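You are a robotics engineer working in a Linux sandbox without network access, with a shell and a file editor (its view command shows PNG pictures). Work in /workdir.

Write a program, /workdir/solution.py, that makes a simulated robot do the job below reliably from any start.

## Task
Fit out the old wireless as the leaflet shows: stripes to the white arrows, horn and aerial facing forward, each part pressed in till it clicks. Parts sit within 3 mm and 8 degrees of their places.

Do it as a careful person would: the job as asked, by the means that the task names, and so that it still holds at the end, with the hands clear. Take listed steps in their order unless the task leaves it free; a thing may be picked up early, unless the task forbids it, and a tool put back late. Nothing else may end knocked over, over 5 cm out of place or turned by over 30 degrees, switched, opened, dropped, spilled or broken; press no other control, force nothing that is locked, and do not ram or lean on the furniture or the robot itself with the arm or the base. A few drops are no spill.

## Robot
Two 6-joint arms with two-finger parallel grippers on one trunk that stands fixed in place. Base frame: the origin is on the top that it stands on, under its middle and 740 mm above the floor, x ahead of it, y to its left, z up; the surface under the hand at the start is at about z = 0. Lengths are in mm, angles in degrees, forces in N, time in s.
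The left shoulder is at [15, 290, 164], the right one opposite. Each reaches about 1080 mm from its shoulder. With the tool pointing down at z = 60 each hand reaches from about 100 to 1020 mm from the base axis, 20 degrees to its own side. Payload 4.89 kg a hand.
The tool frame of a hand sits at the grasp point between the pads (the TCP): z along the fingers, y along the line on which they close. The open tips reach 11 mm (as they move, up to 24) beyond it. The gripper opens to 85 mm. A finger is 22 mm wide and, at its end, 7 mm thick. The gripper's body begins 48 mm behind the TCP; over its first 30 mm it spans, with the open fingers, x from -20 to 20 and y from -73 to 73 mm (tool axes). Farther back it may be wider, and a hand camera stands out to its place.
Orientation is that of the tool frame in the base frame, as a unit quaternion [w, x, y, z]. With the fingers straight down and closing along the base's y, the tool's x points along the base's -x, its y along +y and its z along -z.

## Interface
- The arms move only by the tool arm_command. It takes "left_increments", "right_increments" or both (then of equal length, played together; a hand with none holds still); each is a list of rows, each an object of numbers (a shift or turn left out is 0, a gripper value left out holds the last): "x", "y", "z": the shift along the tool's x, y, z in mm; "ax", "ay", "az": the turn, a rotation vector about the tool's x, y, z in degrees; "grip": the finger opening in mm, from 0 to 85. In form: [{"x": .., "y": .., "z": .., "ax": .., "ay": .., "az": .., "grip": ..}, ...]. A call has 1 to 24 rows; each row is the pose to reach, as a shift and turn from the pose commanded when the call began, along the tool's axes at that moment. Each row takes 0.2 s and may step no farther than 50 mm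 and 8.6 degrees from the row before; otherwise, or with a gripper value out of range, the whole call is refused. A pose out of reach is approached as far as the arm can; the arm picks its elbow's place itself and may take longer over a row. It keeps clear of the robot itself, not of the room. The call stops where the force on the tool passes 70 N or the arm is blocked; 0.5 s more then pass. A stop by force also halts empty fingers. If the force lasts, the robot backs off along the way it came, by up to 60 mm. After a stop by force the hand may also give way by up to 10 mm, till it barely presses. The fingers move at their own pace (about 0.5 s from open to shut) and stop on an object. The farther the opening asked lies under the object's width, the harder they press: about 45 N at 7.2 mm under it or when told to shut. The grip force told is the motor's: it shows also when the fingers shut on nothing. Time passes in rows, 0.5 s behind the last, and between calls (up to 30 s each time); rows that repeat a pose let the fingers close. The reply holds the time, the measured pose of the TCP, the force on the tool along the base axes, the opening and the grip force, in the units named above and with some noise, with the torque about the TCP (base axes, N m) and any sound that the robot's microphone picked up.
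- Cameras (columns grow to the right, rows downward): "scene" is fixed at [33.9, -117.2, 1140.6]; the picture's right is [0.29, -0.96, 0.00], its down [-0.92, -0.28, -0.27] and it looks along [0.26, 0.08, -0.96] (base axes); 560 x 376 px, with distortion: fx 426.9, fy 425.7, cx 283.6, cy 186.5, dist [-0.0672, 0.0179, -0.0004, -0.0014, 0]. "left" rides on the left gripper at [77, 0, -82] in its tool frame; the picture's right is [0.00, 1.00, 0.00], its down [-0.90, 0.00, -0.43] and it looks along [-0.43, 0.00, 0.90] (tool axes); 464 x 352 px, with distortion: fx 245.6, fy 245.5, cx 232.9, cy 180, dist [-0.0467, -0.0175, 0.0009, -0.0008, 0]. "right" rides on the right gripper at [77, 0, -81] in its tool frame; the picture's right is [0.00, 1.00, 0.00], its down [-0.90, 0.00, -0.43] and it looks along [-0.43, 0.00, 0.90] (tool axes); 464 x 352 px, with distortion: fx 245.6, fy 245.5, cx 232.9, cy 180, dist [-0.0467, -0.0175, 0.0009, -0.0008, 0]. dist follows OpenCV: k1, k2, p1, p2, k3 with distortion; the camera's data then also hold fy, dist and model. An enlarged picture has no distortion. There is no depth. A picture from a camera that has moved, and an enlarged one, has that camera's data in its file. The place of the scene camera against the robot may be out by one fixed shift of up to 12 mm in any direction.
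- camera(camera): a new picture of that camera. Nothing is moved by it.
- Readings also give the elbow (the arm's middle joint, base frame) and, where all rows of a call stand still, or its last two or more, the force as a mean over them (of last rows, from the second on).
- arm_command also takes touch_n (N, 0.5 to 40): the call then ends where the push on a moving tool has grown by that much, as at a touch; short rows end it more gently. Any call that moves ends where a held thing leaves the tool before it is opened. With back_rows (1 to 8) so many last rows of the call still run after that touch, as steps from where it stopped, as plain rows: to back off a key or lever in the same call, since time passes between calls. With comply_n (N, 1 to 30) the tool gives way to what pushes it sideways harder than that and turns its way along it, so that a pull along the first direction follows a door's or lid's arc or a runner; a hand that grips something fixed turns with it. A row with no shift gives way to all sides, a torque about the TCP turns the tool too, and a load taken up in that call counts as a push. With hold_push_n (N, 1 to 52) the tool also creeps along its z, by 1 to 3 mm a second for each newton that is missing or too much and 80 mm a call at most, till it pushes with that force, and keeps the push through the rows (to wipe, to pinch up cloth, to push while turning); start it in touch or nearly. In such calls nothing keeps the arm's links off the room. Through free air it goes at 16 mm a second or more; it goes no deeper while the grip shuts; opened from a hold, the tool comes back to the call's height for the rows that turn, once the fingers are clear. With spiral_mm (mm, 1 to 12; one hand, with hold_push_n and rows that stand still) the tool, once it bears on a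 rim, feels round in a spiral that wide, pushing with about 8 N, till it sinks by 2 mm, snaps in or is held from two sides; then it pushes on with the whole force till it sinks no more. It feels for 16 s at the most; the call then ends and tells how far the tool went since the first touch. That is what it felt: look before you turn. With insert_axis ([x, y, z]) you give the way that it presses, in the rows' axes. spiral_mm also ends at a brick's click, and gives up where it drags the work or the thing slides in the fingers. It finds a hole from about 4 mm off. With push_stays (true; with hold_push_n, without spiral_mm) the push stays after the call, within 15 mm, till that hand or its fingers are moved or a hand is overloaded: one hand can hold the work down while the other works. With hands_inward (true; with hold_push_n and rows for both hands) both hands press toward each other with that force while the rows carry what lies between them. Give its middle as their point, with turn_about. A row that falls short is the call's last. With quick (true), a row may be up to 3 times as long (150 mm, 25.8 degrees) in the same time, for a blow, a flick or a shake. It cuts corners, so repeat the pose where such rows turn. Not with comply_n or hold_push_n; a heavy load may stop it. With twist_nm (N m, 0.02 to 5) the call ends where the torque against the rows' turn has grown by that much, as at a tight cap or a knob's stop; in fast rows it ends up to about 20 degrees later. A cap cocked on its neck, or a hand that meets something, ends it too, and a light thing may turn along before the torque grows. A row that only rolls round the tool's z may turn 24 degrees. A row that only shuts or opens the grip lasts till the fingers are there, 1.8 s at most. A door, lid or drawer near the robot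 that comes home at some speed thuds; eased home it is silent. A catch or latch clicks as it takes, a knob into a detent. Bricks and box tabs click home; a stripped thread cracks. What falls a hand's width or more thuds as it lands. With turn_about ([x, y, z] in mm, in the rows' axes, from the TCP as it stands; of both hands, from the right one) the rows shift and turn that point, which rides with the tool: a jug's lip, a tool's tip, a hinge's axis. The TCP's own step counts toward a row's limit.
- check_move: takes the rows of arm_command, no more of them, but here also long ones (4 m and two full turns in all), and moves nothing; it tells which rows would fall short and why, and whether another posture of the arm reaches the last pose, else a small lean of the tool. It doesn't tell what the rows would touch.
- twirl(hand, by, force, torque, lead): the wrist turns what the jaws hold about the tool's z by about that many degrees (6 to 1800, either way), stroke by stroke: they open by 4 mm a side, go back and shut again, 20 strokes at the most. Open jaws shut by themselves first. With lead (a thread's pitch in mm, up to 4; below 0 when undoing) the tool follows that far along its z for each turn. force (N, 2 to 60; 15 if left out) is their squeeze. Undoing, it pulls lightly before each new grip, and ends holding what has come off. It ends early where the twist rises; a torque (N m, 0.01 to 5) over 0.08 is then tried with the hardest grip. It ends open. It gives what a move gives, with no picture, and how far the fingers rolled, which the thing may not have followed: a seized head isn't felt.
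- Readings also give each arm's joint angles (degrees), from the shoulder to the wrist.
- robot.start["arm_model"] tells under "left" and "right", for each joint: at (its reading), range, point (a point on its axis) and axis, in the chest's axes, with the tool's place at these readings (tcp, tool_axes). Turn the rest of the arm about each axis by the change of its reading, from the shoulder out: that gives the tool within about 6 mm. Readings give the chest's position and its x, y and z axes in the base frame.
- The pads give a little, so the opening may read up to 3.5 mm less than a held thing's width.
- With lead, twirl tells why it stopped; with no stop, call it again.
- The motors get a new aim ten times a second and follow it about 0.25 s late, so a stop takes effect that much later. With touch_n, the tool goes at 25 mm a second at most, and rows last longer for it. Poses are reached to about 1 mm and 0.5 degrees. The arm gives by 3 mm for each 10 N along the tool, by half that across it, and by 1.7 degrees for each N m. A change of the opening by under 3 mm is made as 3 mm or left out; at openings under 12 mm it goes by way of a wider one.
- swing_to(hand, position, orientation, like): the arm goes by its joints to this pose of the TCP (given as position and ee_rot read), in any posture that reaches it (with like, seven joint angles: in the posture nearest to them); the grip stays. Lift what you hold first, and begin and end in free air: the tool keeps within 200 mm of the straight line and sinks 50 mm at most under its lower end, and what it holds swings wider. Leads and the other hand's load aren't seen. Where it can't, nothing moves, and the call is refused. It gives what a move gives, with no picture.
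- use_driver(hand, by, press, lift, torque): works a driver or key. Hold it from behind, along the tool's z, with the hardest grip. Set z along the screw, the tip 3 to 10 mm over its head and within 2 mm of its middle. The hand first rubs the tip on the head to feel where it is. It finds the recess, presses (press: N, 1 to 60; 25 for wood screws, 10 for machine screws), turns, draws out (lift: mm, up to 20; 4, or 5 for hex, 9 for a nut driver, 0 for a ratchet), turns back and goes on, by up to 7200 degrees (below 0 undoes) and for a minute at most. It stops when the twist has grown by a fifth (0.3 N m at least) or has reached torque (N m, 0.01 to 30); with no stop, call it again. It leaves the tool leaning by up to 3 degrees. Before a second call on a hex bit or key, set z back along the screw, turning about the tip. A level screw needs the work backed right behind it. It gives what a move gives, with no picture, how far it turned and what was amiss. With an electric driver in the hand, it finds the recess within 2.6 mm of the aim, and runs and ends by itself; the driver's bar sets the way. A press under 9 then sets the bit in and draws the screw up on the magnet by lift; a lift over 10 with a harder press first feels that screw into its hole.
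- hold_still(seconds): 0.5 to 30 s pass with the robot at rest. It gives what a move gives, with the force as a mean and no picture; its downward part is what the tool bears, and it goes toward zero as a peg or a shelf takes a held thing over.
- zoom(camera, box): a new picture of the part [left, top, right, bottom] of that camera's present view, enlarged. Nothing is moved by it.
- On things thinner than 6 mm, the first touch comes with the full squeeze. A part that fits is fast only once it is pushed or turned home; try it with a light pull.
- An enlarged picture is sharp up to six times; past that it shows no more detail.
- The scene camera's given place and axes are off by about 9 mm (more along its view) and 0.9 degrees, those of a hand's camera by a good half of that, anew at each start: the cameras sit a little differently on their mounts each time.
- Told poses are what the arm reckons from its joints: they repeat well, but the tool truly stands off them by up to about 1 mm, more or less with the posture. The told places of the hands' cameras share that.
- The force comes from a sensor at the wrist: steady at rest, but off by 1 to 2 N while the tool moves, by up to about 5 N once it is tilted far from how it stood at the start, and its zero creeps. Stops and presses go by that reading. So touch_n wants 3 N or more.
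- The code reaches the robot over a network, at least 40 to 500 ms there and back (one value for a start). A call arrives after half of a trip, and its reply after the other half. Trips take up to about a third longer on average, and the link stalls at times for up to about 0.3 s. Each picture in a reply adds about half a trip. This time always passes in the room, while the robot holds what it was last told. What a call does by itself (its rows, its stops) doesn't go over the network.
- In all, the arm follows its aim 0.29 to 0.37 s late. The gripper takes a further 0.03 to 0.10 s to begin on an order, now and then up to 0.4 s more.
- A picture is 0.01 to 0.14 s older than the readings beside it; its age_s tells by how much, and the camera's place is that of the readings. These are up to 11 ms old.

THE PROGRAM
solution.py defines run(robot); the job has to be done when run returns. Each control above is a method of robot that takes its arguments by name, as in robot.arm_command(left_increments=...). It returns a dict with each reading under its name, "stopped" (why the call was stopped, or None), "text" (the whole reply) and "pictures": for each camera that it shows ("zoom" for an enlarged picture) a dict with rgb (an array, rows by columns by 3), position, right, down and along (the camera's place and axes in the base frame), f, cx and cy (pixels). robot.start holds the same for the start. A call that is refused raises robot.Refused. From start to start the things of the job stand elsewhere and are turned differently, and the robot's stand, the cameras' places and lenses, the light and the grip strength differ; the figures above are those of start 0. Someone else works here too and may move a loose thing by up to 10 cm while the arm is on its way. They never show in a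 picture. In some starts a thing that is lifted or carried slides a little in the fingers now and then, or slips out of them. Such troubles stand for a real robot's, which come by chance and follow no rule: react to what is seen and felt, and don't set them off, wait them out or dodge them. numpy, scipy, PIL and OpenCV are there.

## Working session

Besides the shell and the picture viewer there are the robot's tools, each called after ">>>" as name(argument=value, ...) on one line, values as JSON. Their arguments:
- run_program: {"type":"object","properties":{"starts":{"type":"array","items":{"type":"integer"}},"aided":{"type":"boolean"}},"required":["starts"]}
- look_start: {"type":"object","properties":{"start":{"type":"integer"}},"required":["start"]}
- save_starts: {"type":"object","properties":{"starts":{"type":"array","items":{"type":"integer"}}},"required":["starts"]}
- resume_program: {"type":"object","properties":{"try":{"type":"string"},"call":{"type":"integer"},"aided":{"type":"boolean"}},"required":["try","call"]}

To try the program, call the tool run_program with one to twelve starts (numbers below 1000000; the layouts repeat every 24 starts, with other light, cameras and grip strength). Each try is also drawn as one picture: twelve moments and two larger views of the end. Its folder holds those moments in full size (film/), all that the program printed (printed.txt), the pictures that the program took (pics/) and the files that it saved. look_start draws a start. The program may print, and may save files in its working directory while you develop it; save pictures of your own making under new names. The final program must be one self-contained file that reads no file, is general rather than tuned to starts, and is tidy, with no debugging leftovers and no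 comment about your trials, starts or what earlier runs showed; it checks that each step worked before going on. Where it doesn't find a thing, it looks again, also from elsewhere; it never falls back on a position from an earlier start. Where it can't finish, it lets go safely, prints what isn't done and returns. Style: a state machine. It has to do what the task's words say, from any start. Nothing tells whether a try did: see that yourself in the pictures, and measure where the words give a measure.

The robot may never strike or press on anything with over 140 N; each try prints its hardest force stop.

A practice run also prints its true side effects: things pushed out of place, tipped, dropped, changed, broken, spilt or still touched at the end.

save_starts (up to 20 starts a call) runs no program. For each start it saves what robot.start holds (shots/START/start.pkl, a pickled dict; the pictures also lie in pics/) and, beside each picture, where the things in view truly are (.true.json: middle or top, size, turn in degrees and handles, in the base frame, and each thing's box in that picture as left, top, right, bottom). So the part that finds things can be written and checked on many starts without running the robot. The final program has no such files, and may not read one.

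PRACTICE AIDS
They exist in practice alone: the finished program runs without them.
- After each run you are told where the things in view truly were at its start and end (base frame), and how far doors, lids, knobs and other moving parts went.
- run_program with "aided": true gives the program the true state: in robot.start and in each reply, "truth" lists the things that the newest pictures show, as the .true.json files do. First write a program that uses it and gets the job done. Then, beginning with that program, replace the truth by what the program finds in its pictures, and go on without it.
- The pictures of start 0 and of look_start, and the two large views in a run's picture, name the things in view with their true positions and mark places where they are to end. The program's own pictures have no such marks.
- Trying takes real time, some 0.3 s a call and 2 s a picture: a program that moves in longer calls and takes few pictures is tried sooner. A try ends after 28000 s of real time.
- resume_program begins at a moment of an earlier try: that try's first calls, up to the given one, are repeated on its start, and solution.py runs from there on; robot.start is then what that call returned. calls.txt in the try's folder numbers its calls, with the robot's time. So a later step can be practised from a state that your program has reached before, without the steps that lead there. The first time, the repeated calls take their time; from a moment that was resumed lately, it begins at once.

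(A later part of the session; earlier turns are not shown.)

```bash
cd /workdir && cat src/m_job.py
```

```text
# ---------------------------------------------------------------- the job

SETBACKS = 14
STEPS_A_PART = 240
AWKWARD = 7.5
ENTERED = 9.3
PRESSES = (30.0, 52.0)


class Fitter:
    """The state machine: each state is a method that does one step, checks it and gives the next state."""

    def __init__(self, robot):
        self.parts, self.boards, self.cloths = list_parts(), list_boards(), Cloths()
        self.set = Thing("set", set_shape())
        self.leaflet = Thing("leaflet", leaflet_shape(620), np.eye(4))
        self.unseen = Thing("unseen", unseen_shape(212), np.eye(4), opaque=False)
        self.world = World([self.set, self.leaflet, self.unseen, *self.boards, *self.parts, self.cloths])
        self.rig = Rig(robot, self.world)
        self.sight = Sight(self.rig, self.set, self.cloths)
        self.part = self.grasp = self.meeting = self.stirred = None
        self.setbacks = self.steps = self.handovers = self.fumbles = 0
        self.measured, self.shunned = False, []

    def run(self):
        state = self.find_set
        while state:
            state = self.step(state)

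    def step(self, state):
        """Runs one state; after a setback, gives the state that deals with it."""
        self.steps += 1
        try:
            following = state()
        except (Setback, self.rig.robot.Refused) as trouble:
            print(f"{self.part.name if self.part else 'The wireless'}: {trouble}")
            (self.part or self).setbacks += 1
            remedy = self.untangle if isinstance(trouble, Jam) else self.recover
            following = {self.give_up: self.lower, self.lower: self.finish, self.finish: self.report}.get(state, remedy if self.part else state)
        worn_out = (self.part or self).setbacks > SETBACKS or self.steps > STEPS_A_PART
        return self.give_up if worn_out and following not in (self.release, self.lower, self.finish, self.report, None) else following

    @property
    def carrier(self):
        return next((hand for hand in self.rig.hands if hand.load), None)

    @property
    def due(self):
        """The parts of the leaflet's first open step."""
        open_parts = [part for part in self.parts if part.seat is None]
        return [part for part in open_parts if part.step == open_parts[0].step]

    def seats(self):
        """The poses in which the part may sit in the first of its sockets that is free; none before its turn."""
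        taken = [part.seat for part in self.parts if part.seat is not None]
        free = [seat for seat in self.part.seats if all(gap(seat, other)[0] > 5 for other in taken)]
        return [self.set.place @ seat for seat in free if gap(seat, free[0])[0] < 5 and self.part in self.due]

    def seat(self):
        return min(self.seats(), key=lambda seat: gap(seat, self.grasp.seat)[1])

    def map_cloths(self, views):
        self.cloths.update(views, self.parts, [self.set, self.leaflet, *self.boards])

    # -- finding

    def find_set(self):
        self.set.place = calibrate(self.rig, locate_set(self.rig))
        return self.survey

    def survey(self):
        """Finds the boards, then the tall parts, and then the others."""
        views = self.sight.sweep(CELLS)
        search_boards(views, self.boards, self.world)
        if any(board.place is None for board in self.boards):
            raise Setback("a board is not to be seen")
        self.leaflet.shape, self.leaflet.place = leaflet_shape(245), shift(y=self.boards[1].place[1, 3])
        self.map_cloths(views)
        for kinds, top in ((("horn", "aerial"), 212), (("coil", "valve", "knob"), 112)):
            self.unseen.shape = unseen_shape(top)
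            for count in (6, 16):
                missing = [part for kind in kinds for part in self.parts if part.kind == kind and part.place is None]
                if missing and count > 6:
                    views += self.sight.sweep(CELLS, 1, 320)
                for part in sorted(missing, key=lambda part: part.name == "radio valve"):
                    self.sight.find(part, views, count=count)
        self.map_cloths(views)
        self.unseen.place = None
        return self.choose

    def choose(self):
        """Takes up a part of the leaflet's first open step."""
        self.part = min(self.due, key=lambda part: part.setbacks + (part.place is None), default=None)
        if not self.part:
            return self.finish
        if self.stirred is not None:
            return self.review
        return self.seek if self.part.place is None else self.examine

    def review(self):
        """Looks again at what lies round a spot where things may have been stirred."""
        point, self.stirred = self.stirred, None
        views = self.sight.sweep_round(point)
        for part in self.parts:
            if part.seat is None and part.place is not None and np.linalg.norm((part.middle - point)[:2]) < 130:
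                place, quality = rematch(part, part.place, views, self.world.standing([part]), (6, 3.5, 2.5))
                if quality > SURE:
                    part.place = place
                else:
                    self.sight.find(part, views, part.middle[:2] - 120, part.middle[:2] + 120)
        self.map_cloths(views)
        return self.choose

    def seek(self):
        """Looks for the part where it was last, and then all over the table."""
        part, sight = self.part, self.sight
        if not any(sight.find_round(part, sight.sweep_round(point), point, 190) for point in part.traces[::-1][:2]):
            views = sight.sweep(CELLS + FAR_CELLS)
            search_boards(views, self.boards, self.world)
            cells = sorted(CELLS + FAR_CELLS, key=lambda cell: sum(np.linalg.norm(cell - trace) for trace in part.traces[-1:]))
            if not any(sight.find_round(part, views, cell, 135, 0.16) for cell in cells) and not sight.find(part, views, top=130.0, count=16):
                part.setbacks += 2
                raise Setback("it is not to be seen")
        return self.examine

    def examine(self):
        """Measures the part from close by and plans how to take it."""
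        part = self.part
        place, quality = self.sight.study(part, part.place)
        if quality < PROBABLE:
            part.lose()
            return self.seek
        if part.kind == "valve":
            place = self.sight.seek_stripe(part, place, self.sight.close_views, self.rig.hands)
        if part.kind == "aerial" and place[0, 1] < 0:
            # Its two faces are alike; the one toward the robot counts as its front.
            place = place @ turn(Z, 180)
        part.place = place
        self.grasp = plan_pick(self.world, self.rig.hands, part, place, self.seats(), self.shunned)
        return self.pick if self.grasp and (self.grasp.cost < AWKWARD or part.setbacks > 1) else self.push

    # -- taking

    def push(self):
        """Pushes a part that is hemmed in out into the open."""
        plan = plan_push(self.world, self.rig.hands, self.part, self.cloths)
        if not plan or self.part.setbacks % 4 == 3:
            return self.pick if self.grasp else self.make_room
        hand, begin, end, drags = plan
        self.rig.grip(hand, 0)
        self.rig.travel(hand, shift(z=STANDOFF) @ begin, [begin, end])
        self.last_look(hand)
        self.stirred = self.part.middle
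        if drags:
            if self.rig.glide(hand, shift(z=-4) @ begin, 4, touch_n=3) and gap(hand.tool, begin)[0] < 6:
                self.rig.glide(hand, shift(*(end - begin)[:3, 3]) @ hand.tool, 3, hold_push_n=5)
        elif not self.rig.glide(hand, begin, 5, touch_n=6):
            self.rig.glide(hand, end, 4, touch_n=8)
            self.rig.glide(hand, blend(hand.tool, begin, 0.1), 4, touch_n=10)
        self.part.place = shift(*(hand.tool - begin)[:3, 3] * (0.9, 0.9, 0)) @ self.part.place
        self.rig.glide(hand, shift(z=STANDOFF) @ hand.tool, 8, touch_n=15)
        raise Setback("it had to be pushed clear first")

    def make_room(self):
        """Takes away a part that hems this one in; failing that, lets the fingers shove in beside it."""
        part, hands = self.part, self.rig.hands
        loose = [other for other in self.parts if other is not part and other.seat is None and other.place is not None]
        hindrance = find_hindrance(self.world, hands, part, loose) if part in self.due and part.setbacks < 6 else None
        if hindrance:
            part.setbacks += 1
            self.part = hindrance
            return self.examine
        for depth in (1, 3, 7, 15):
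            with self.world.giving_way([*loose, self.cloths], depth, 1.0):
                self.grasp = plan_pick(self.world, hands, part, part.place, self.seats(), self.shunned)
            if self.grasp:
                return self.pick
        raise Setback("the fingers have no room round it")

    def last_look(self, hand):
        """Makes sure, with the camera of the hand that is about to touch it, that the part still lies there."""
        part, others = self.part, self.world.standing([self.part])
        views = [self.sight.own_view(hand, part, part.place), *self.sight.close_views]
        place, _ = match(part, part.place, views, others, (4, 2.5, 1.5), wobbles=[0.1] + [0.9 if v.hand is hand else 1.6 for v in views[1:]])
        if match(part, place, views[:1], others, (2,))[1] < LIKELY or np.linalg.norm(apply(place, part.shape.middle) - part.middle) > 5:
            raise Setback("it is no longer where it was")
        part.place = surfaced(part, place, self.world)

    def close_on(self, grasp, place):
        """Brings the open hand round the part at this place and shuts it; gives how the part then sits in it."""
        hand, site = grasp.hand, grasp.site
        goal = grasp.tool(place)
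        self.part.unsettle()
        self.rig.glide(hand, grasp.tool(place, 42), 6, touch_n=8)
        self.rig.glide(hand, goal, 5, touch_n=7)
        if gap(hand.tool, goal)[0] < 2.8:
            self.rig.grip(hand, site.width - 14)
            if self.rig.holds(hand, site):
                hold = inv(hand.tool) @ place
                return shift(y=-apply(hold, site.at)[1]) @ hold
            self.rig.grip(hand, grasp.opening)
        self.shunned.append(goal)
        self.rig.glide(hand, hand.tool @ shift(*grasp.way * STANDOFF), 6, touch_n=20)
        raise Setback("the fingers did not get hold of it")

    def pick(self):
        part, grasp, hand = self.part, self.grasp, self.grasp.hand
        goal = grasp.tool(part.place)
        self.rig.grip(hand, grasp.opening)
        self.rig.travel(hand, grasp.tool(part.place, STANDOFF), [goal, shift(z=STANDOFF) @ goal])
        self.last_look(hand)
        self.stirred, place = part.middle, part.place
        hand.hold = self.close_on(grasp, place)
        if self.rig.glide(hand, shift(z=STANDOFF) @ hand.tool, 6, touch_n=40):
            self.let_go(hand, grasp.way)
            raise Setback("it did not come up with the hand")
        hand.load, hand.site, self.handovers, self.fumbles = part, grasp.site, 0, 0
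        part.lose()
        self.rig.check_load(hand)
        if grasp.cost < AWKWARD and part in self.due:
            self.stirred = None
        return self.inspect if part in self.due else self.set_aside

    def let_go(self, hand, way, spare=RELEASE):
        """Opens the fingers a little and draws them back along a way in the tool's frame."""
        self.rig.grip(hand, hand.width + 1 + spare)
        self.rig.glide(hand, hand.tool @ shift(*way * STANDOFF), 6, touch_n=20)

    def set_aside(self):
        self.put_down(self.carrier)
        return self.choose

    def inspect(self):
        """Sees whether the part sits in the hand as it should."""
        hand, part, self.measured = self.carrier, self.part, False
        quality = self.sight.track(hand, [self.sight.own_view(hand, part, hand.tool @ hand.hold)])
        return self.decide if quality > PROBABLE and part.doubt < UNKNOWN else self.scrutinise

    def scrutinise(self):
        """Holds the part out, and measures it with both cameras."""
        hand, part, sight = self.carrier, self.part, self.sight
        self.hold_out(hand)
        views = [sight.own_view(hand, part, hand.tool @ hand.hold)]
        views.append(sight.side_view(hand, views))
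        if sight.track(hand, views) < PROBABLE:
            views.append(sight.side_view(hand, views))
            if sight.track(hand, views) < LIKELY:
                return self.lay_down
        if part.doubt:
            hand.hold = inv(hand.tool) @ sight.seek_stripe(part, hand.tool @ hand.hold, views, [hand.other])
        self.measured = True
        return self.decide

    def hold_out(self, hand):
        """Holds the load over the middle of the table, with its front where the other camera can see it."""
        tools = MEETINGS[(MEETINGS[:, 2, 3] < 310) & (MEETINGS[:, 2, 2] < -0.3)]
        q, ok = hand.arm.joints(tools)
        costs = np.abs(q - hand.q) @ JOINT_MM / 600 + (tools @ hand.hold)[:, :3, 1] @ unit(Z - hand.other.arm.side * Y) + 9 * ~ok
        best = np.argsort(costs)[:60]
        for k in best[self.world.clearance(hand, q[best], hand.other.arm.tucked) > TRAVEL_GAP][:1]:
            self.rig.travel(hand, tools[k])

    def decide(self):
        """Settles which hand sets the part in."""
        hand = self.carrier
        self.grasp, self.meeting = plan_carry(self.world, self.part, Grasp(hand, hand.site, hand.hold), self.seats(), HANDOVER_COST * (1 + 2 * self.handovers))
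        if not self.grasp:
            return self.lay_down
        return self.carry if self.grasp.hand is hand else self.hand_over

    def hand_over(self):
        part, giver, grasp, taker = self.part, self.carrier, self.grasp, self.grasp.hand
        planned = giver.hold
        self.rig.grip(taker, grasp.opening)
        self.rig.travel(giver, self.meeting @ inv(planned), [self.meeting @ inv(planned) @ shift(z=-STANDOFF)])
        self.rig.travel(taker, grasp.tool(giver.tool @ planned, STANDOFF + 15))
        views = [self.sight.own_view(hand, part, giver.tool @ planned) for hand in (giver, taker)]
        if self.sight.track(giver, views) < LIKELY:
            raise Setback("it cannot be made out in the hand")
        place = match(part, giver.tool @ giver.hold, views, (), (4, 2.5, 1.5), sway=(3, 3, 3, 0.3, 0.3, 0.01), wobbles=(2.0, 0.15))[0]
        far, wide = gap(giver.hold @ inv(grasp.hold), planned @ inv(grasp.hold))
        if far > 12 or wide > 12 or (far > 1.5 and not crossings(part, Grasp(giver, giver.site, giver.hold), [grasp])):
            return self.decide
        hold = self.close_on(grasp, place)
        taker.load, taker.site, taker.hold, giver.load = part, grasp.site, hold, None
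        self.handovers += 1
        self.rig.grip(giver, giver.site.width + 9)
        self.rig.glide(giver, giver.tool @ shift(z=-STANDOFF - 15), 7, touch_n=15)
        self.rig.check_load(taker)
        return self.inspect

    # -- setting in

    def hover(self, hand, height=HOVER):
        return shift(z=self.part.plunge + height) @ self.seat() @ inv(hand.hold)

    def carry(self):
        """Brings the part over its socket, by way of a look at the set from higher up."""
        hand = self.carrier
        q, ok = hand.arm.joints(self.hover(hand, 100))
        if gap(hand.tool, self.hover(hand))[0] > 60:
            if ok[0] and self.world.clearance(hand, q, hand.other.arm.tucked)[0] > 5:
                self.rig.travel(hand, self.hover(hand, 100), [self.hover(hand)])
            if not self.sight.follow_set(hand):
                self.sight.relocate_set()
            if not np.less(gap(self.seat(), self.grasp.seat), (8, 5)).all():
                return self.decide
        self.rig.travel(hand, self.hover(hand), [self.seat() @ inv(hand.hold)])
        return self.align

    def align(self):
        """Measures the part against the set's marks as it hangs over its socket.

        Where the other camera can't get a look at it there, it has to have been measured elsewhere."""
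        hand, part, sight = self.carrier, self.part, self.sight
        own_marks = sight.follow_set(hand)
        views = [sight.own_view(hand, part, hand.tool @ hand.hold)]
        with suppress(Jam):
            for front in (0.7, 4.0):
                views.append(sight.side_view(hand, views, front))
                quality = sight.track(hand, views, 0.004)
                if quality > PROBABLE and not part.doubt and not hand.site.toll:
                    break
        if len(views) == 1:
            if not self.measured:
                return self.scrutinise
            quality = sight.track(hand, views)
        self.rig.check_load(hand)
        if quality < LIKELY or part.doubt:
            raise Setback("it cannot be made out in the hand")
        if not own_marks and not any(view.corrected for view in views):
            sight.relocate_set()
        return self.press if np.less(gap(hand.tool, self.hover(hand)), (6, 6)).all() else self.decide

    def height(self, hand):
        """How far the load is above its seat; endless if it has slid off beside its socket."""
        x, y, z = (inv(self.seat()) @ hand.tool @ hand.hold)[:3, 3]
        return z if np.hypot(x, y) < 6 and z > -5 else np.inf

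    def bear_down(self, hand, newtons, rows, **options):
        """Presses the load down along its socket."""
        self.rig.command(hand, rows, hold_push_n=newtons, insert_axis=(-hand.tool[2, :3]).tolist(), **options)

    def press_hard(self, hand):
        """Presses ever harder till there is a click, and eases off again."""
        for newtons in PRESSES:
            self.bear_down(hand, newtons, [{}] * 6)
            if self.rig.clicks:
                break
        self.bear_down(hand, 2.0, [{}] * 6)

    def press(self):
        """Lowers the part into its socket and presses till it clicks."""
        hand, part = self.carrier, self.part
        home = self.seat() @ inv(hand.hold)
        self.rig.make_way(hand, hand.arm.joints(np.array([home, home @ shift(*self.grasp.way * STANDOFF)]))[0])
        self.rig.glide(hand, shift(z=part.plunge + 5) @ home, 4, touch_n=8)
        self.rig.clicks = 0
        self.rig.glide(hand, shift(z=-1) @ home, 3, touch_n=5)
        if self.height(hand) > part.plunge + 6:
            raise Setback("something is in its way")
        if self.height(hand) > ENTERED:
            self.bear_down(hand, 25.0, [{}] * 3, spiral_mm=4.0)
        if not self.rig.clicks and self.height(hand) < ENTERED:
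            self.press_hard(hand)
        if not self.rig.clicks and self.height(hand) > 4:
            raise Setback("it did not go into its socket")
        return self.release

    def release(self):
        hand, part = self.carrier, self.part
        part.place = self.seat()
        part.seat, hand.load, self.world.reserve = inv(self.set.place) @ part.place, None, 0.0
        self.let_go(hand, self.grasp.way)
        return self.check

    def check(self):
        """Makes sure that the part has stayed in its socket."""
        part, others = self.part, self.world.standing([self.part])

        def seated(views):
            place, quality = match(part, part.place, views, others, (3, 1.5), sway=(2, 2, 2, 2, 2, 0.01 if part.kind == "valve" else 5))
            return quality * (np.linalg.norm(apply(place, part.shape.middle) - part.middle) < 4 and gap(place, part.place)[1] < 8)

        if seated([self.sight.own_view(self.grasp.hand, part, part.place)]) < PROBABLE:
            place, quality = self.sight.study(part, part.place)
            if seated(self.sight.close_views) < max(LIKELY, quality - 0.15):
                part.seat, part.place = None, place
                raise Setback("it does not sit right in its socket")
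        if not self.rig.clicks:
            return self.thumb
        self.steps = 0
        return self.choose

    def thumb(self):
        """Presses a part that stands in its socket, but has not clicked, from above with shut fingers."""
        part = self.part
        seat, part.seat = part.seat, None
        hand, touch = plan_thumb(self.world, self.rig.hands, part)
        self.rig.grip(hand, 0)
        self.rig.travel(hand, shift(z=STANDOFF) @ touch, [touch])
        self.rig.glide(hand, shift(z=-5) @ touch, 4, touch_n=5)
        if gap(hand.tool, touch)[0] < 8:
            self.press_hard(hand)
        self.rig.glide(hand, shift(z=STANDOFF) @ hand.tool, 8, touch_n=20)
        if not self.rig.clicks:
            raise Setback("it did not click home")
        part.seat, self.steps = seat, 0
        return self.choose

    # -- setbacks and the end

    def untangle(self):
        self.rig.rest_arms()
        return self.recover

    def recover(self):
        """Draws the hands clear, and goes on with the part that is held or else afresh."""
        self.rig.wait()
        self.part.unsettle()
        hand = self.carrier
        if hand and not (hand.squeeze > 8 and hand.width > 3):
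            self.part.traces.append(apply(hand.tool @ hand.hold, self.part.shape.middle))
            hand.load = hand = None
        for each in self.rig.hands:
            if self.world.room(place_balls(each.tool[None], each.end_balls()))[0] < 8:
                self.rig.glide(each, shift(z=35) @ each.tool, 6, touch_n=40)
        if not hand:
            return self.choose
        hand.site.toll += 1
        self.fumbles += 1
        return self.scrutinise if self.rig.holds(hand, hand.site) and self.fumbles % 4 else self.lay_down

    def put_down(self, hand):
        """Lays the hand's load on a bare spot of the table."""
        part, goal = hand.load, plan_rest(self.world, hand, self.boards)
        if goal is None:
            raise Setback("there is no room to lay it down")
        hand.site = Site(hand.site.at, hand.site.axis, hand.width + 1)
        self.rig.travel(hand, shift(z=STANDOFF) @ goal, [goal])
        self.rig.glide(hand, goal, 4, touch_n=4)
        part.place, hand.load = hand.tool @ hand.hold, None
        self.let_go(hand, hand.tool[2, :3], 11)

    def lay_down(self):
        self.put_down(self.carrier)
        raise Setback("it had to be laid down to be taken anew")

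    def give_up(self):
        """Lays down what is held."""
        if self.carrier:
            self.hold_out(self.carrier)
            self.put_down(self.carrier)
        return self.finish

    def lower(self):
        """Sets down straight below what could not be laid in a better place."""
        hand = self.carrier
        if hand:
            self.rig.glide(hand, shift(z=-hand.tool[2, 3]) @ hand.tool, 4, touch_n=4)
            hand.load = None
            self.let_go(hand, -Z, 20)
        return self.finish

    def finish(self):
        self.rig.rest_arms()
        return self.report

    def report(self):
        missing = [part.name for part in self.parts if part.seat is None]
        print("Not fitted: " + ", ".join(missing) if missing else "The wireless is fitted out.")


def run(robot):
    Fitter(robot).run()
```

```bash
cd /workdir && cat src/h_world.py src/g_arm.py; cat build.py; cat t41.py
```

```text
# ---------------------------------------------------------------- what stands where, and ways between

TRAVEL_GAP = 18.0
TRAVEL_FLOOR = 160.0
LINK_FLOOR = 95.0
SHOULDER_BULGE = 23.0
JOINT_MM = np.array([7.0, 8.0, 6.5, 4.5, 4.5, 1.6])
MAST = np.array([(-0.25 * (z - 100), 0, z, 24) for z in range(100, 900, 30)]
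                + [(x, 0, 80, 36) for x in range(-100, 71, 28)] + [(0, 0, 25, 55)], float)


class Hand:
    """One arm as last read, with its camera's mount and the part it holds (at pose hold in the tool frame)."""

    def __init__(self, name, start):
        self.name, self.arm, self.mount = name, Arm(name, start), np.eye(4)
        self.gains = np.ones(3, np.float32)
        self.other = self.load = self.site = self.hold = None
        self.trail = []

    def read(self, reply):
        w, x, y, z = reply[self.name + "_ee_rot"]
        self.tool = pose(Rotation.from_quat([x, y, z, w]).as_matrix(), reply[self.name + "_position"])
        self.q = np.delete(np.array(reply[self.name + "_joint angles"], float), 2)
        self.width = float(np.clip(reply[self.name + "_width"], 0, 85))
        self.squeeze = reply[self.name + "_finger_force"]
        self.force = np.array(reply[self.name + "_wrist_force"], float)

    def end_balls(self):
        """The gripper and its load as balls in the tool frame."""
        balls = hand_balls(self.width)
        if self.load:
            balls = np.concatenate([balls, place_balls(self.hold[None], self.load.balls)[0]])
        return balls

    def balls(self, q=None, ends=None):
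        q = self.q if q is None else q
        ends = place_balls(self.arm.tools(q), self.end_balls() if ends is None else ends)
        return np.concatenate([ends, *self.arm.link_balls(q), self.arm.column[None]], 1)[0]


class World:
    def __init__(self, things):
        self.things = things
        self.dice = np.random.default_rng(0)
        self.yielding, self.reserve = {}, 0.0

    def standing(self, skip=()):
        """The shapes and places of the things that hide what lies behind them."""
        return [(t.shape, t.place) for t in self.things if t.place is not None and t.opaque and t not in skip]

    def room(self, balls, skip=()):
        """The least gap from each of a stack of ball sets to the table and the things on it, some of which may yield."""
        if balls.size > 400000 and len(balls) > 1:
            return np.concatenate([self.room(half, skip) for half in np.array_split(balls, 2)])
        least = (balls[..., 2] - balls[..., 3]).min(1)
        low, high = (balls[..., :3] - balls[..., 3:]).min(1), (balls[..., :3] + balls[..., 3:]).max(1)
        for thing in (thing for thing in self.things if thing.place is not None and thing not in skip):
            corners = apply(thing.place, thing.shape.corners)
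            near = ((low < corners.max(0) + 30) & (high > corners.min(0) - 30)).all(1)
            if near.any():
                least[near] = np.minimum(least[near], thing.shape.gap(thing.place, balls[near]) + self.yielding.get(thing, 0))
        return np.minimum(least, 30.0)

    @contextmanager
    def giving_way(self, things, depth, brush=0.0):
        """For planning as if these things could be pressed in, or aside, by that much, and the others be brushed."""
        self.yielding = {thing: depth if thing in things else brush for thing in self.things}
        try:
            yield
        finally:
            self.yielding = {}

    def shoulder_room(self, hand, j1):
        """The gap, five times over, that the low shoulder keeps at these angles; negative if it can't swing there.

        Where it stands too close to something already, the shortest way out counts as free."""
        grid = hand.q[0] + 3.0 * np.arange(-80, 81)
        gaps = 5 * self.room(hand.arm.link_balls(np.c_[grid, np.zeros((len(grid), 5))])[0][:, :4] + (0, 0, 0, SHOULDER_BULGE))
        out = np.argmin(np.abs(grid - hand.q[0]) + 999 * (gaps < TRAVEL_GAP + 4))
        if out != 80:
            gaps[min(out, 79):max(out, 81) + 1] = TRAVEL_GAP + 4
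        tight = gaps < TRAVEL_GAP + 2
        barred = np.r_[np.cumsum(tight[80::-1])[:0:-1], np.cumsum(tight[80:])] > 1
        return np.interp(j1, grid, np.where(barred, -9, gaps))

    def arm_room(self, hand, q, ends, others):
        """The least gap that the links keep from everything, and the gripper from the robot, less a reserve."""
        upper, fore, wrist = hand.arm.link_balls(q)
        ends = place_balls(hand.arm.tools(q), ends)
        fixed = np.concatenate([MAST, hand.other.arm.column + (0, 0, 0, 11), others])[None]
        own = np.concatenate([upper, np.broadcast_to(hand.arm.column, (len(upper), 4, 4))], 1)
        return np.min([self.room(np.concatenate([fore, wrist], 1)) - 6, self.shoulder_room(hand, q[:, 0]),
                       (wrist[..., 2] - wrist[..., 3]).min(1) - LINK_FLOOR,
                       ball_gap(np.concatenate([upper, fore, wrist], 1), fixed) - 6 - self.reserve,
                       ball_gap(ends, fixed) - 6 - 0.2 * self.reserve,
                       ball_gap(np.concatenate([wrist[:, 2:], ends], 1), own) - 10,
                       ball_gap(ends, fore) + 4], 0)

    def clearance(self, hand, q, others, ends=None):
        q, ends = np.atleast_2d(q), hand.end_balls() if ends is None else ends
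        return np.minimum(self.room(place_balls(hand.arm.tools(q), ends)), self.arm_room(hand, q, ends, others))

    def way_out(self, hand, start):
        """A chain of postures that leads by small steps from a tight spot into free air; failing that, the spot alone."""
        arm, others, chains = hand.arm, hand.other.balls(), [[start]]
        gaps, tips = self.clearance(hand, start, others), arm.tools(start)[:, :3, 3]
        least, origin = min(gaps[0] - 1.5, 4), tips[0]
        while len(chains[0]) < 24:
            if gaps[0] > TRAVEL_GAP + 2 and tips[0, 2] > TRAVEL_FLOOR:
                return chains[0]
            before = np.repeat([chain[-1] for chain in chains], 30, 0)
            steps = np.c_[18 * unit(self.dice.normal(0, 1, (len(before), 3))), self.dice.normal(0, 0.04, (len(before), 3))]
            tools = arm.tools(before) @ np.array([nudge(step) for step in steps])
            q, ok = arm.joints(tools)
            gaps, tips = np.minimum(self.clearance(hand, q, others), self.clearance(hand, (q + before) / 2, others)), tools[:, :3, 3]
            worth = np.minimum(gaps, TRAVEL_GAP + 4) + 0.1 * np.minimum(tips[:, 2], 2 * TRAVEL_FLOOR) + 0.08 * np.linalg.norm(tips - origin, axis=1)
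            best = [k for k in np.argsort(-worth) if ok[k] and gaps[k] > least and np.abs(q[k] - before[k]).max() < 15][:6]
            if not best:
                break
            chains, gaps, tips = [chains[k // 30] + [q[k]] for k in best], gaps[best], tips[best]
        return [start]

    def route(self, hand, goal):
        """Joint vectors that lead from where the hand is to the goal, or None."""
        path = self.connect(hand, np.array([hand.q, goal]))
        if not path:
            out, into = self.way_out(hand, hand.q), self.way_out(hand, goal)[::-1]
            between = len(out + into) > 2 and self.connect(hand, np.array([out[-1], into[0]]))
            path = out[1:] + between + into[1:] if between else None
        return path

    def connect(self, hand, ends):
        """Joint vectors that lead through free air from one of two postures to the other, or None."""
        arm, others = hand.arm, hand.other.balls()
        tips = arm.tools(ends)
        tight = np.minimum(self.clearance(hand, ends, others) - 1.5, TRAVEL_GAP)

        def free(q):
            tools = arm.tools(q)
            away = np.array([np.add(*(np.array(gap(tools, tip)) * [[1], [1.5]])) for tip in tips])
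            need = np.minimum((tight[:, None] + 0.2 * away).min(0), TRAVEL_GAP)
            at = tools[:, :3, 3]
            high = at[:, 2] > np.minimum((tips[:, 2, 3:] + 0.25 * away).min(0) - 4, TRAVEL_FLOOR)
            inside = ((at > (-60, -720, 0)) & (at < (760, 720, 760))).all(1) & ((at[:, 0] > 60) | (at[:, 2] > 480)) | (away.min(0) < 120)
            return (self.clearance(hand, q, others) >= need) & high & inside & (arm.allows(q) | (away.min(0) < 30))

        def passable(a, b):
            line = np.linspace(a, b, int(np.abs(b - a) @ JOINT_MM / 22) + 3)
            return (len(line) < 12 or free(line[1::5]).all()) and free(line).all()

        if passable(*ends):
            return [ends[1]]
        lifted = [shift(z=up) @ tip @ shift(z=-back) for tip in tips for up, back in ((50, 0), (0, 50), (110, 0), (60, 60), (190, 0))]
        q, ok = arm.joints(np.array(lifted))
        nodes = np.concatenate([ends, q[ok], np.reshape(hand.trail, (-1, 6))])
        nodes = np.concatenate([ends, nodes[2:][free(nodes[2:])]])
        checked, barred = set(), []
        for spread in (0.4, 0.8, 1.3):
            share = self.dice.random((120, 1))
            q = ends[0] * (1 - share) + ends[1] * share + self.dice.normal(0, spread, (120, 6)) * (25, 18, 25, 25, 20, 40) - (0, 6, 8, 8, 0, 0)
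            q = q[arm.allows(q)]
            nodes = np.concatenate([nodes, q[free(q)][:22]])
            cost = np.linalg.norm((nodes[:, None] - nodes) * JOINT_MM, axis=-1) + 120
            for i, j in barred:
                cost[i, j] = cost[j, i] = 0
            while len(checked) < 500 * spread:
                before = dijkstra(cost, indices=0, return_predecessors=True)[1]
                if before[1] < 0:
                    break
                path = [1]
                while path[0]:
                    path.insert(0, before[path[0]])
                for i, j in zip(path, path[1:]):
                    if (i, j) not in checked:
                        checked.add((i, j))
                        if not passable(nodes[i], nodes[j]):
                            cost[i, j] = cost[j, i] = 0
                            barred.append((i, j))
                            break
                else:
                    return list(nodes[path[1:]])
        return None


# ---------------------------------------------------------------- the arms
# Joint vectors hold the six moving joints in degrees; functions take whole stacks of them.

UPPER_ARM, FOREARM, SHOULDER_OUT, WRIST_OUT, WRIST_AHEAD, HAND = 425.0, 392.0, 138.0, 134.0, 100.0, 242.0
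RESTS = np.array([(j1, j2, j4, j2 + j4, 90, 0) for j2, j4 in ((-20, 47), (-15, 50), (-30, 90)) for j1 in (60, 35, 10, -20, -50, -85)], float)
CAMERA = frame((-0.43, 0, 0.903), (-0.903, 0, -0.43), (77, 0, -81.5))


def tip_reach(width):
    """How far the finger tips lie beyond the TCP at this opening."""
    return np.sqrt(57.15 ** 2 - (width / 2 - 5.35) ** 2) - 32.6


def hand_balls(width):
    """The gripper as balls (x, y, z, radius) in the tool frame; the first PAD_BALLS are the fingers' ends."""
    y, z = width / 2, tip_reach(width)
    ends = [(x, y + 3.5, z - back, 3.9) for x in (-7.7, 0, 7.7) for back in (3.3, 10, 17, 24, 31)]
    ends += [(0, y + 8, z - back, 6) for back in (12, 21, 30)]
    links = [(x, y + out, z - back, 11) for x in (-6, 6) for out, back in ((8, 44), (23, 49))]
    links += [(0, (y + 25) * (1 - s) + 62 * s, (z - 52) * (1 - s) - 80 * s, 15) for s in (0.35, 0.7, 1)]
    links += [(x, y / 2 + 9, z / 2 - 66, 10) for x in (-10, 10)] + [(0, 14, -66, 19), (0, 24, -86, 23)]
    body = [(0, 0, -66, 19), (0, 0, -120, 43), (0, 0, -150, 43), (50, 0, -118, 14), (79, 0, -97, 27),
            (-43, -7, -92, 15), (-43, 7, -92, 15), (-40, 0, -108, 20)]
    ends, links = np.array(ends), np.array(links)
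    return np.concatenate([ends, ends * (1, -1, 1, 1), links, links * (1, -1, 1, 1), body])


PAD_BALLS = 36


def place_balls(poses, balls):
    """Balls given in one frame, carried to each of a stack of poses."""
    centres = np.einsum("nij,kj->nki", poses[:, :3, :3], balls[:, :3]) + poses[:, None, :3, 3]
    return np.concatenate([centres, np.broadcast_to(balls[:, 3:], centres.shape[:2] + (1,))], -1)


def ball_gap(a, b):
    """The least gap between stacks of balls (n, k, 4) and (n or 1, m, 4)."""
    count = 1 + 200000 // (a.shape[1] * b.shape[1] + 1)
    if len(a) > count:
        return np.concatenate([ball_gap(a[k:k + count], b[k:k + count] if len(b) > 1 else b) for k in range(0, len(a), count)])
    p, q = a[..., :3], b[..., :3]
    square = (p * p).sum(-1)[:, :, None] + (q * q).sum(-1)[:, None] - 2 * p @ q.transpose(0, 2, 1)
    return (np.sqrt(np.maximum(square, 0)) - a[:, :, None, 3] - b[:, None, :, 3]).min((1, 2), initial=999)


class Arm:
    """Kinematics of one arm in its elbow-up, wrist-forward posture."""

    def __init__(self, name, start):
        model = start["arm_model"][name]
        self.side = -1.0 if name == "left" else 1.0
        self.base = np.asarray(start["chest position"], float) + model["point"][0]
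        self.range = np.delete(np.array(model["range"], float), 2, 0) + (4, -4)
        self.range[4] = (24, 156)
        self.column = np.array([(*self.base[:2], z, r) for z, r in ((20, 80), (70, 70), (120, 66), (170, 68))], float)
        self.tucked = np.concatenate([self.column, self.link_balls(RESTS[0])[0][0]])

    def _plane(self, j1):
        h = self.side * np.radians(j1)
        return np.stack([np.cos(h), np.sin(h), 0 * h], -1), np.stack([-np.sin(h), np.cos(h), 0 * h], -1)

    def _chain(self, q):
        ahead, across = self._plane(q[:, 0])
        j2, j4, j5, j6, j7 = np.radians(q[:, 1:].T)[..., None]
        elbow = self.base + UPPER_ARM * (np.sin(j2) * ahead + np.cos(j2) * Z)
        wrist = elbow + FOREARM * (np.sin(j2 + j4) * ahead + np.cos(j2 + j4) * Z)
        axis = np.cos(j2 + j4 - j5) * ahead - np.sin(j2 + j4 - j5) * Z
        out = self.side * across
        z = np.cos(j6) * out + np.sin(j6) * np.cross(across, axis)
        x = -np.cos(j7) * axis - self.side * np.sin(j7) * np.cross(z, axis)
        return out, elbow, wrist, axis, x, z

    def tools(self, q):
        out, _, wrist, axis, x, z = self._chain(np.atleast_2d(q))
        t = np.tile(np.eye(4), (len(x), 1, 1))
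        t[:, :3] = np.stack([x, np.cross(z, x), z, wrist + WRIST_OUT * out + WRIST_AHEAD * axis + HAND * z], -1)
        return t

    def joints(self, tools):
        """Joint vectors for a stack of tool poses, and which of them can be reached."""
        tools = np.reshape(tools, (-1, 4, 4))
        x, z = tools[:, :3, 0], tools[:, :3, 2]
        centre = tools[:, :3, 3] - HAND * z - self.base
        radius = np.hypot(centre[:, 0], centre[:, 1])
        j1 = wrap(np.degrees(self.side * np.arctan2(centre[:, 1], centre[:, 0]) - np.arcsin(WRIST_OUT / np.maximum(radius, WRIST_OUT))))
        ahead, across = self._plane(j1)
        axis = unit(np.cross(z, across))
        wrist = centre - WRIST_AHEAD * axis
        a, b = (wrist * ahead).sum(1), wrist[:, 2]
        j4 = np.arccos(np.clip((a * a + b * b - UPPER_ARM ** 2 - FOREARM ** 2) / (2 * UPPER_ARM * FOREARM), -1, 1))
        j2 = np.arctan2(a, b) - np.arctan2(FOREARM * np.sin(j4), UPPER_ARM + FOREARM * np.cos(j4))
        j5 = j2 + j4 - np.arctan2(-axis[:, 2], (axis * ahead).sum(1))
        j6 = np.arccos(np.clip(self.side * (z * across).sum(1), -1, 1))
        j7 = np.arctan2(-self.side * (x * np.cross(z, axis)).sum(1), -(x * axis).sum(1))
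        q = np.column_stack([j1, *np.degrees([j2, j4, j5, j6, j7])])
        q[:, 3] = wrap(q[:, 3] - 100) + 100
        return q, self.allows(q)

    def allows(self, q):
        """Which postures lie within the joints' ranges and away from the singular ones."""
        j2, j4, j5 = np.radians(q[:, 1:4].T)
        ahead = UPPER_ARM * np.sin(j2) + FOREARM * np.sin(j2 + j4) + WRIST_AHEAD * np.cos(j2 + j4 - j5)
        return ((q >= self.range[:, 0]) & (q <= self.range[:, 1])).all(1) & (q[:, 2] > 18) & (ahead > 100)

    def link_balls(self, q):
        """The links as three stacks of balls: shoulder and upper arm, forearm, wrist."""
        out, elbow, wrist, axis, _, z = self._chain(np.atleast_2d(q))
        centre = wrist + WRIST_OUT * out + WRIST_AHEAD * axis
        upper = [(self.base + o * out, 63) for o in (30, 75, 118, 158)] + [(elbow + o * out, 62) for o in (25, 85, 145)]
        upper += [(self.base + (elbow - self.base) * s + SHOULDER_OUT * out, 54) for s in np.linspace(0.14, 0.74, 6)]
        upper += [(self.base + (elbow - self.base) * s + 158 * out, 75) for s in (0.81, 0.92, 1.02)]
        fore = [(elbow + (wrist - elbow) * s + 7 * out, 46) for s in np.linspace(0.15, 0.88, 7)]
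        hand = [(wrist + o * out, 48) for o in (-5, 65, WRIST_OUT)] + [(centre - o * axis, 48) for o in (120, 50, 0)]
        hand += [(centre + o * z, 46) for o in (-22, 45)]
        return [np.stack([np.c_[p, np.full(len(p), r)] for p, r in group], 1) for group in (upper, fore, hand)]
# build.py [files] [resume=runs/X:N] [NAME=value]
import glob,sys,pickle,base64,zlib
src=''.join(open(f).read() for f in sorted(glob.glob('src/*.py')))
for extra in sys.argv[1:]:
    if extra.startswith('resume='):
        d,n=extra[7:].split(':'); S=pickle.load(open(d+'/states.pkl','rb'))[int(n)]; print('resume at',n,S['state'])
        src+=f'\nRESUME_N={n}\nRESUME={base64.b64encode(zlib.compress(pickle.dumps(S)))!r}\n'
    elif '=' in extra: src+='\n'+extra+'\n'
    else: src+='\n\n'+open(extra).read()
open('solution.py','w').write(src); compile(src,'solution.py','exec'); print(len(src.split('\n')),'lines')
from t27 import *
import t27
g=Rig.travel.__globals__; old=Rig.travel; oroute=World.route
def parts_of(W,hand,q):
    upper,fore,wrist=hand.arm.link_balls(q); ends=place_balls(hand.arm.tools(q),hand.end_balls()); others=hand.other.balls(); own=np.concatenate([upper,np.broadcast_to(hand.arm.column,(len(upper),4,4))],1)
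    A=np.concatenate([upper,fore,wrist,ends],1)
    return {k:v.round().tolist() for k,v in dict(ends=W.room(ends),links=W.room(np.concatenate([fore,wrist],1))-6,sh=5*W.room(upper[:, :4] + (0, 0, 0, SHOULDER_BULGE)),floor=(wrist[...,2]-wrist[...,3]).min(1)-LINK_FLOOR,mast=ball_gap(A,MAST[None])-6,other=ball_gap(A,others[None])-6,own=ball_gap(np.concatenate([wrist[:,2:],ends],1),own)-6,fore=ball_gap(ends,fore)+4).items()}
def route(s,hand,goal):
    r=oroute(s,hand,goal)
    if r is None:
        q=np.array([hand.q,goal]); sys.stdout.write(f"NO {hand.name} {q.round().tolist()} other {hand.other.q.round()} {hand.arm.tools(q)[:,:3,3].round().tolist()} {parts_of(s,hand,q)}\n"); route.n+=1
        if route.n==6:
            for up in (20,50,80,110,150,190):
                qq,ok=hand.arm.joints(shift(z=up)@hand.tool); sys.stdout.write(f"{up} {ok} {qq.round()} {parts_of(s,hand,qq)}\n")
            sys.stdout.write(str(parts_of(s,hand,np.linspace(qq[0],goal,9)))); os._exit(0)
    return r
route.n=0; World.route=route
sys.stdout.write(smoke(int(sys.argv[1])))
```

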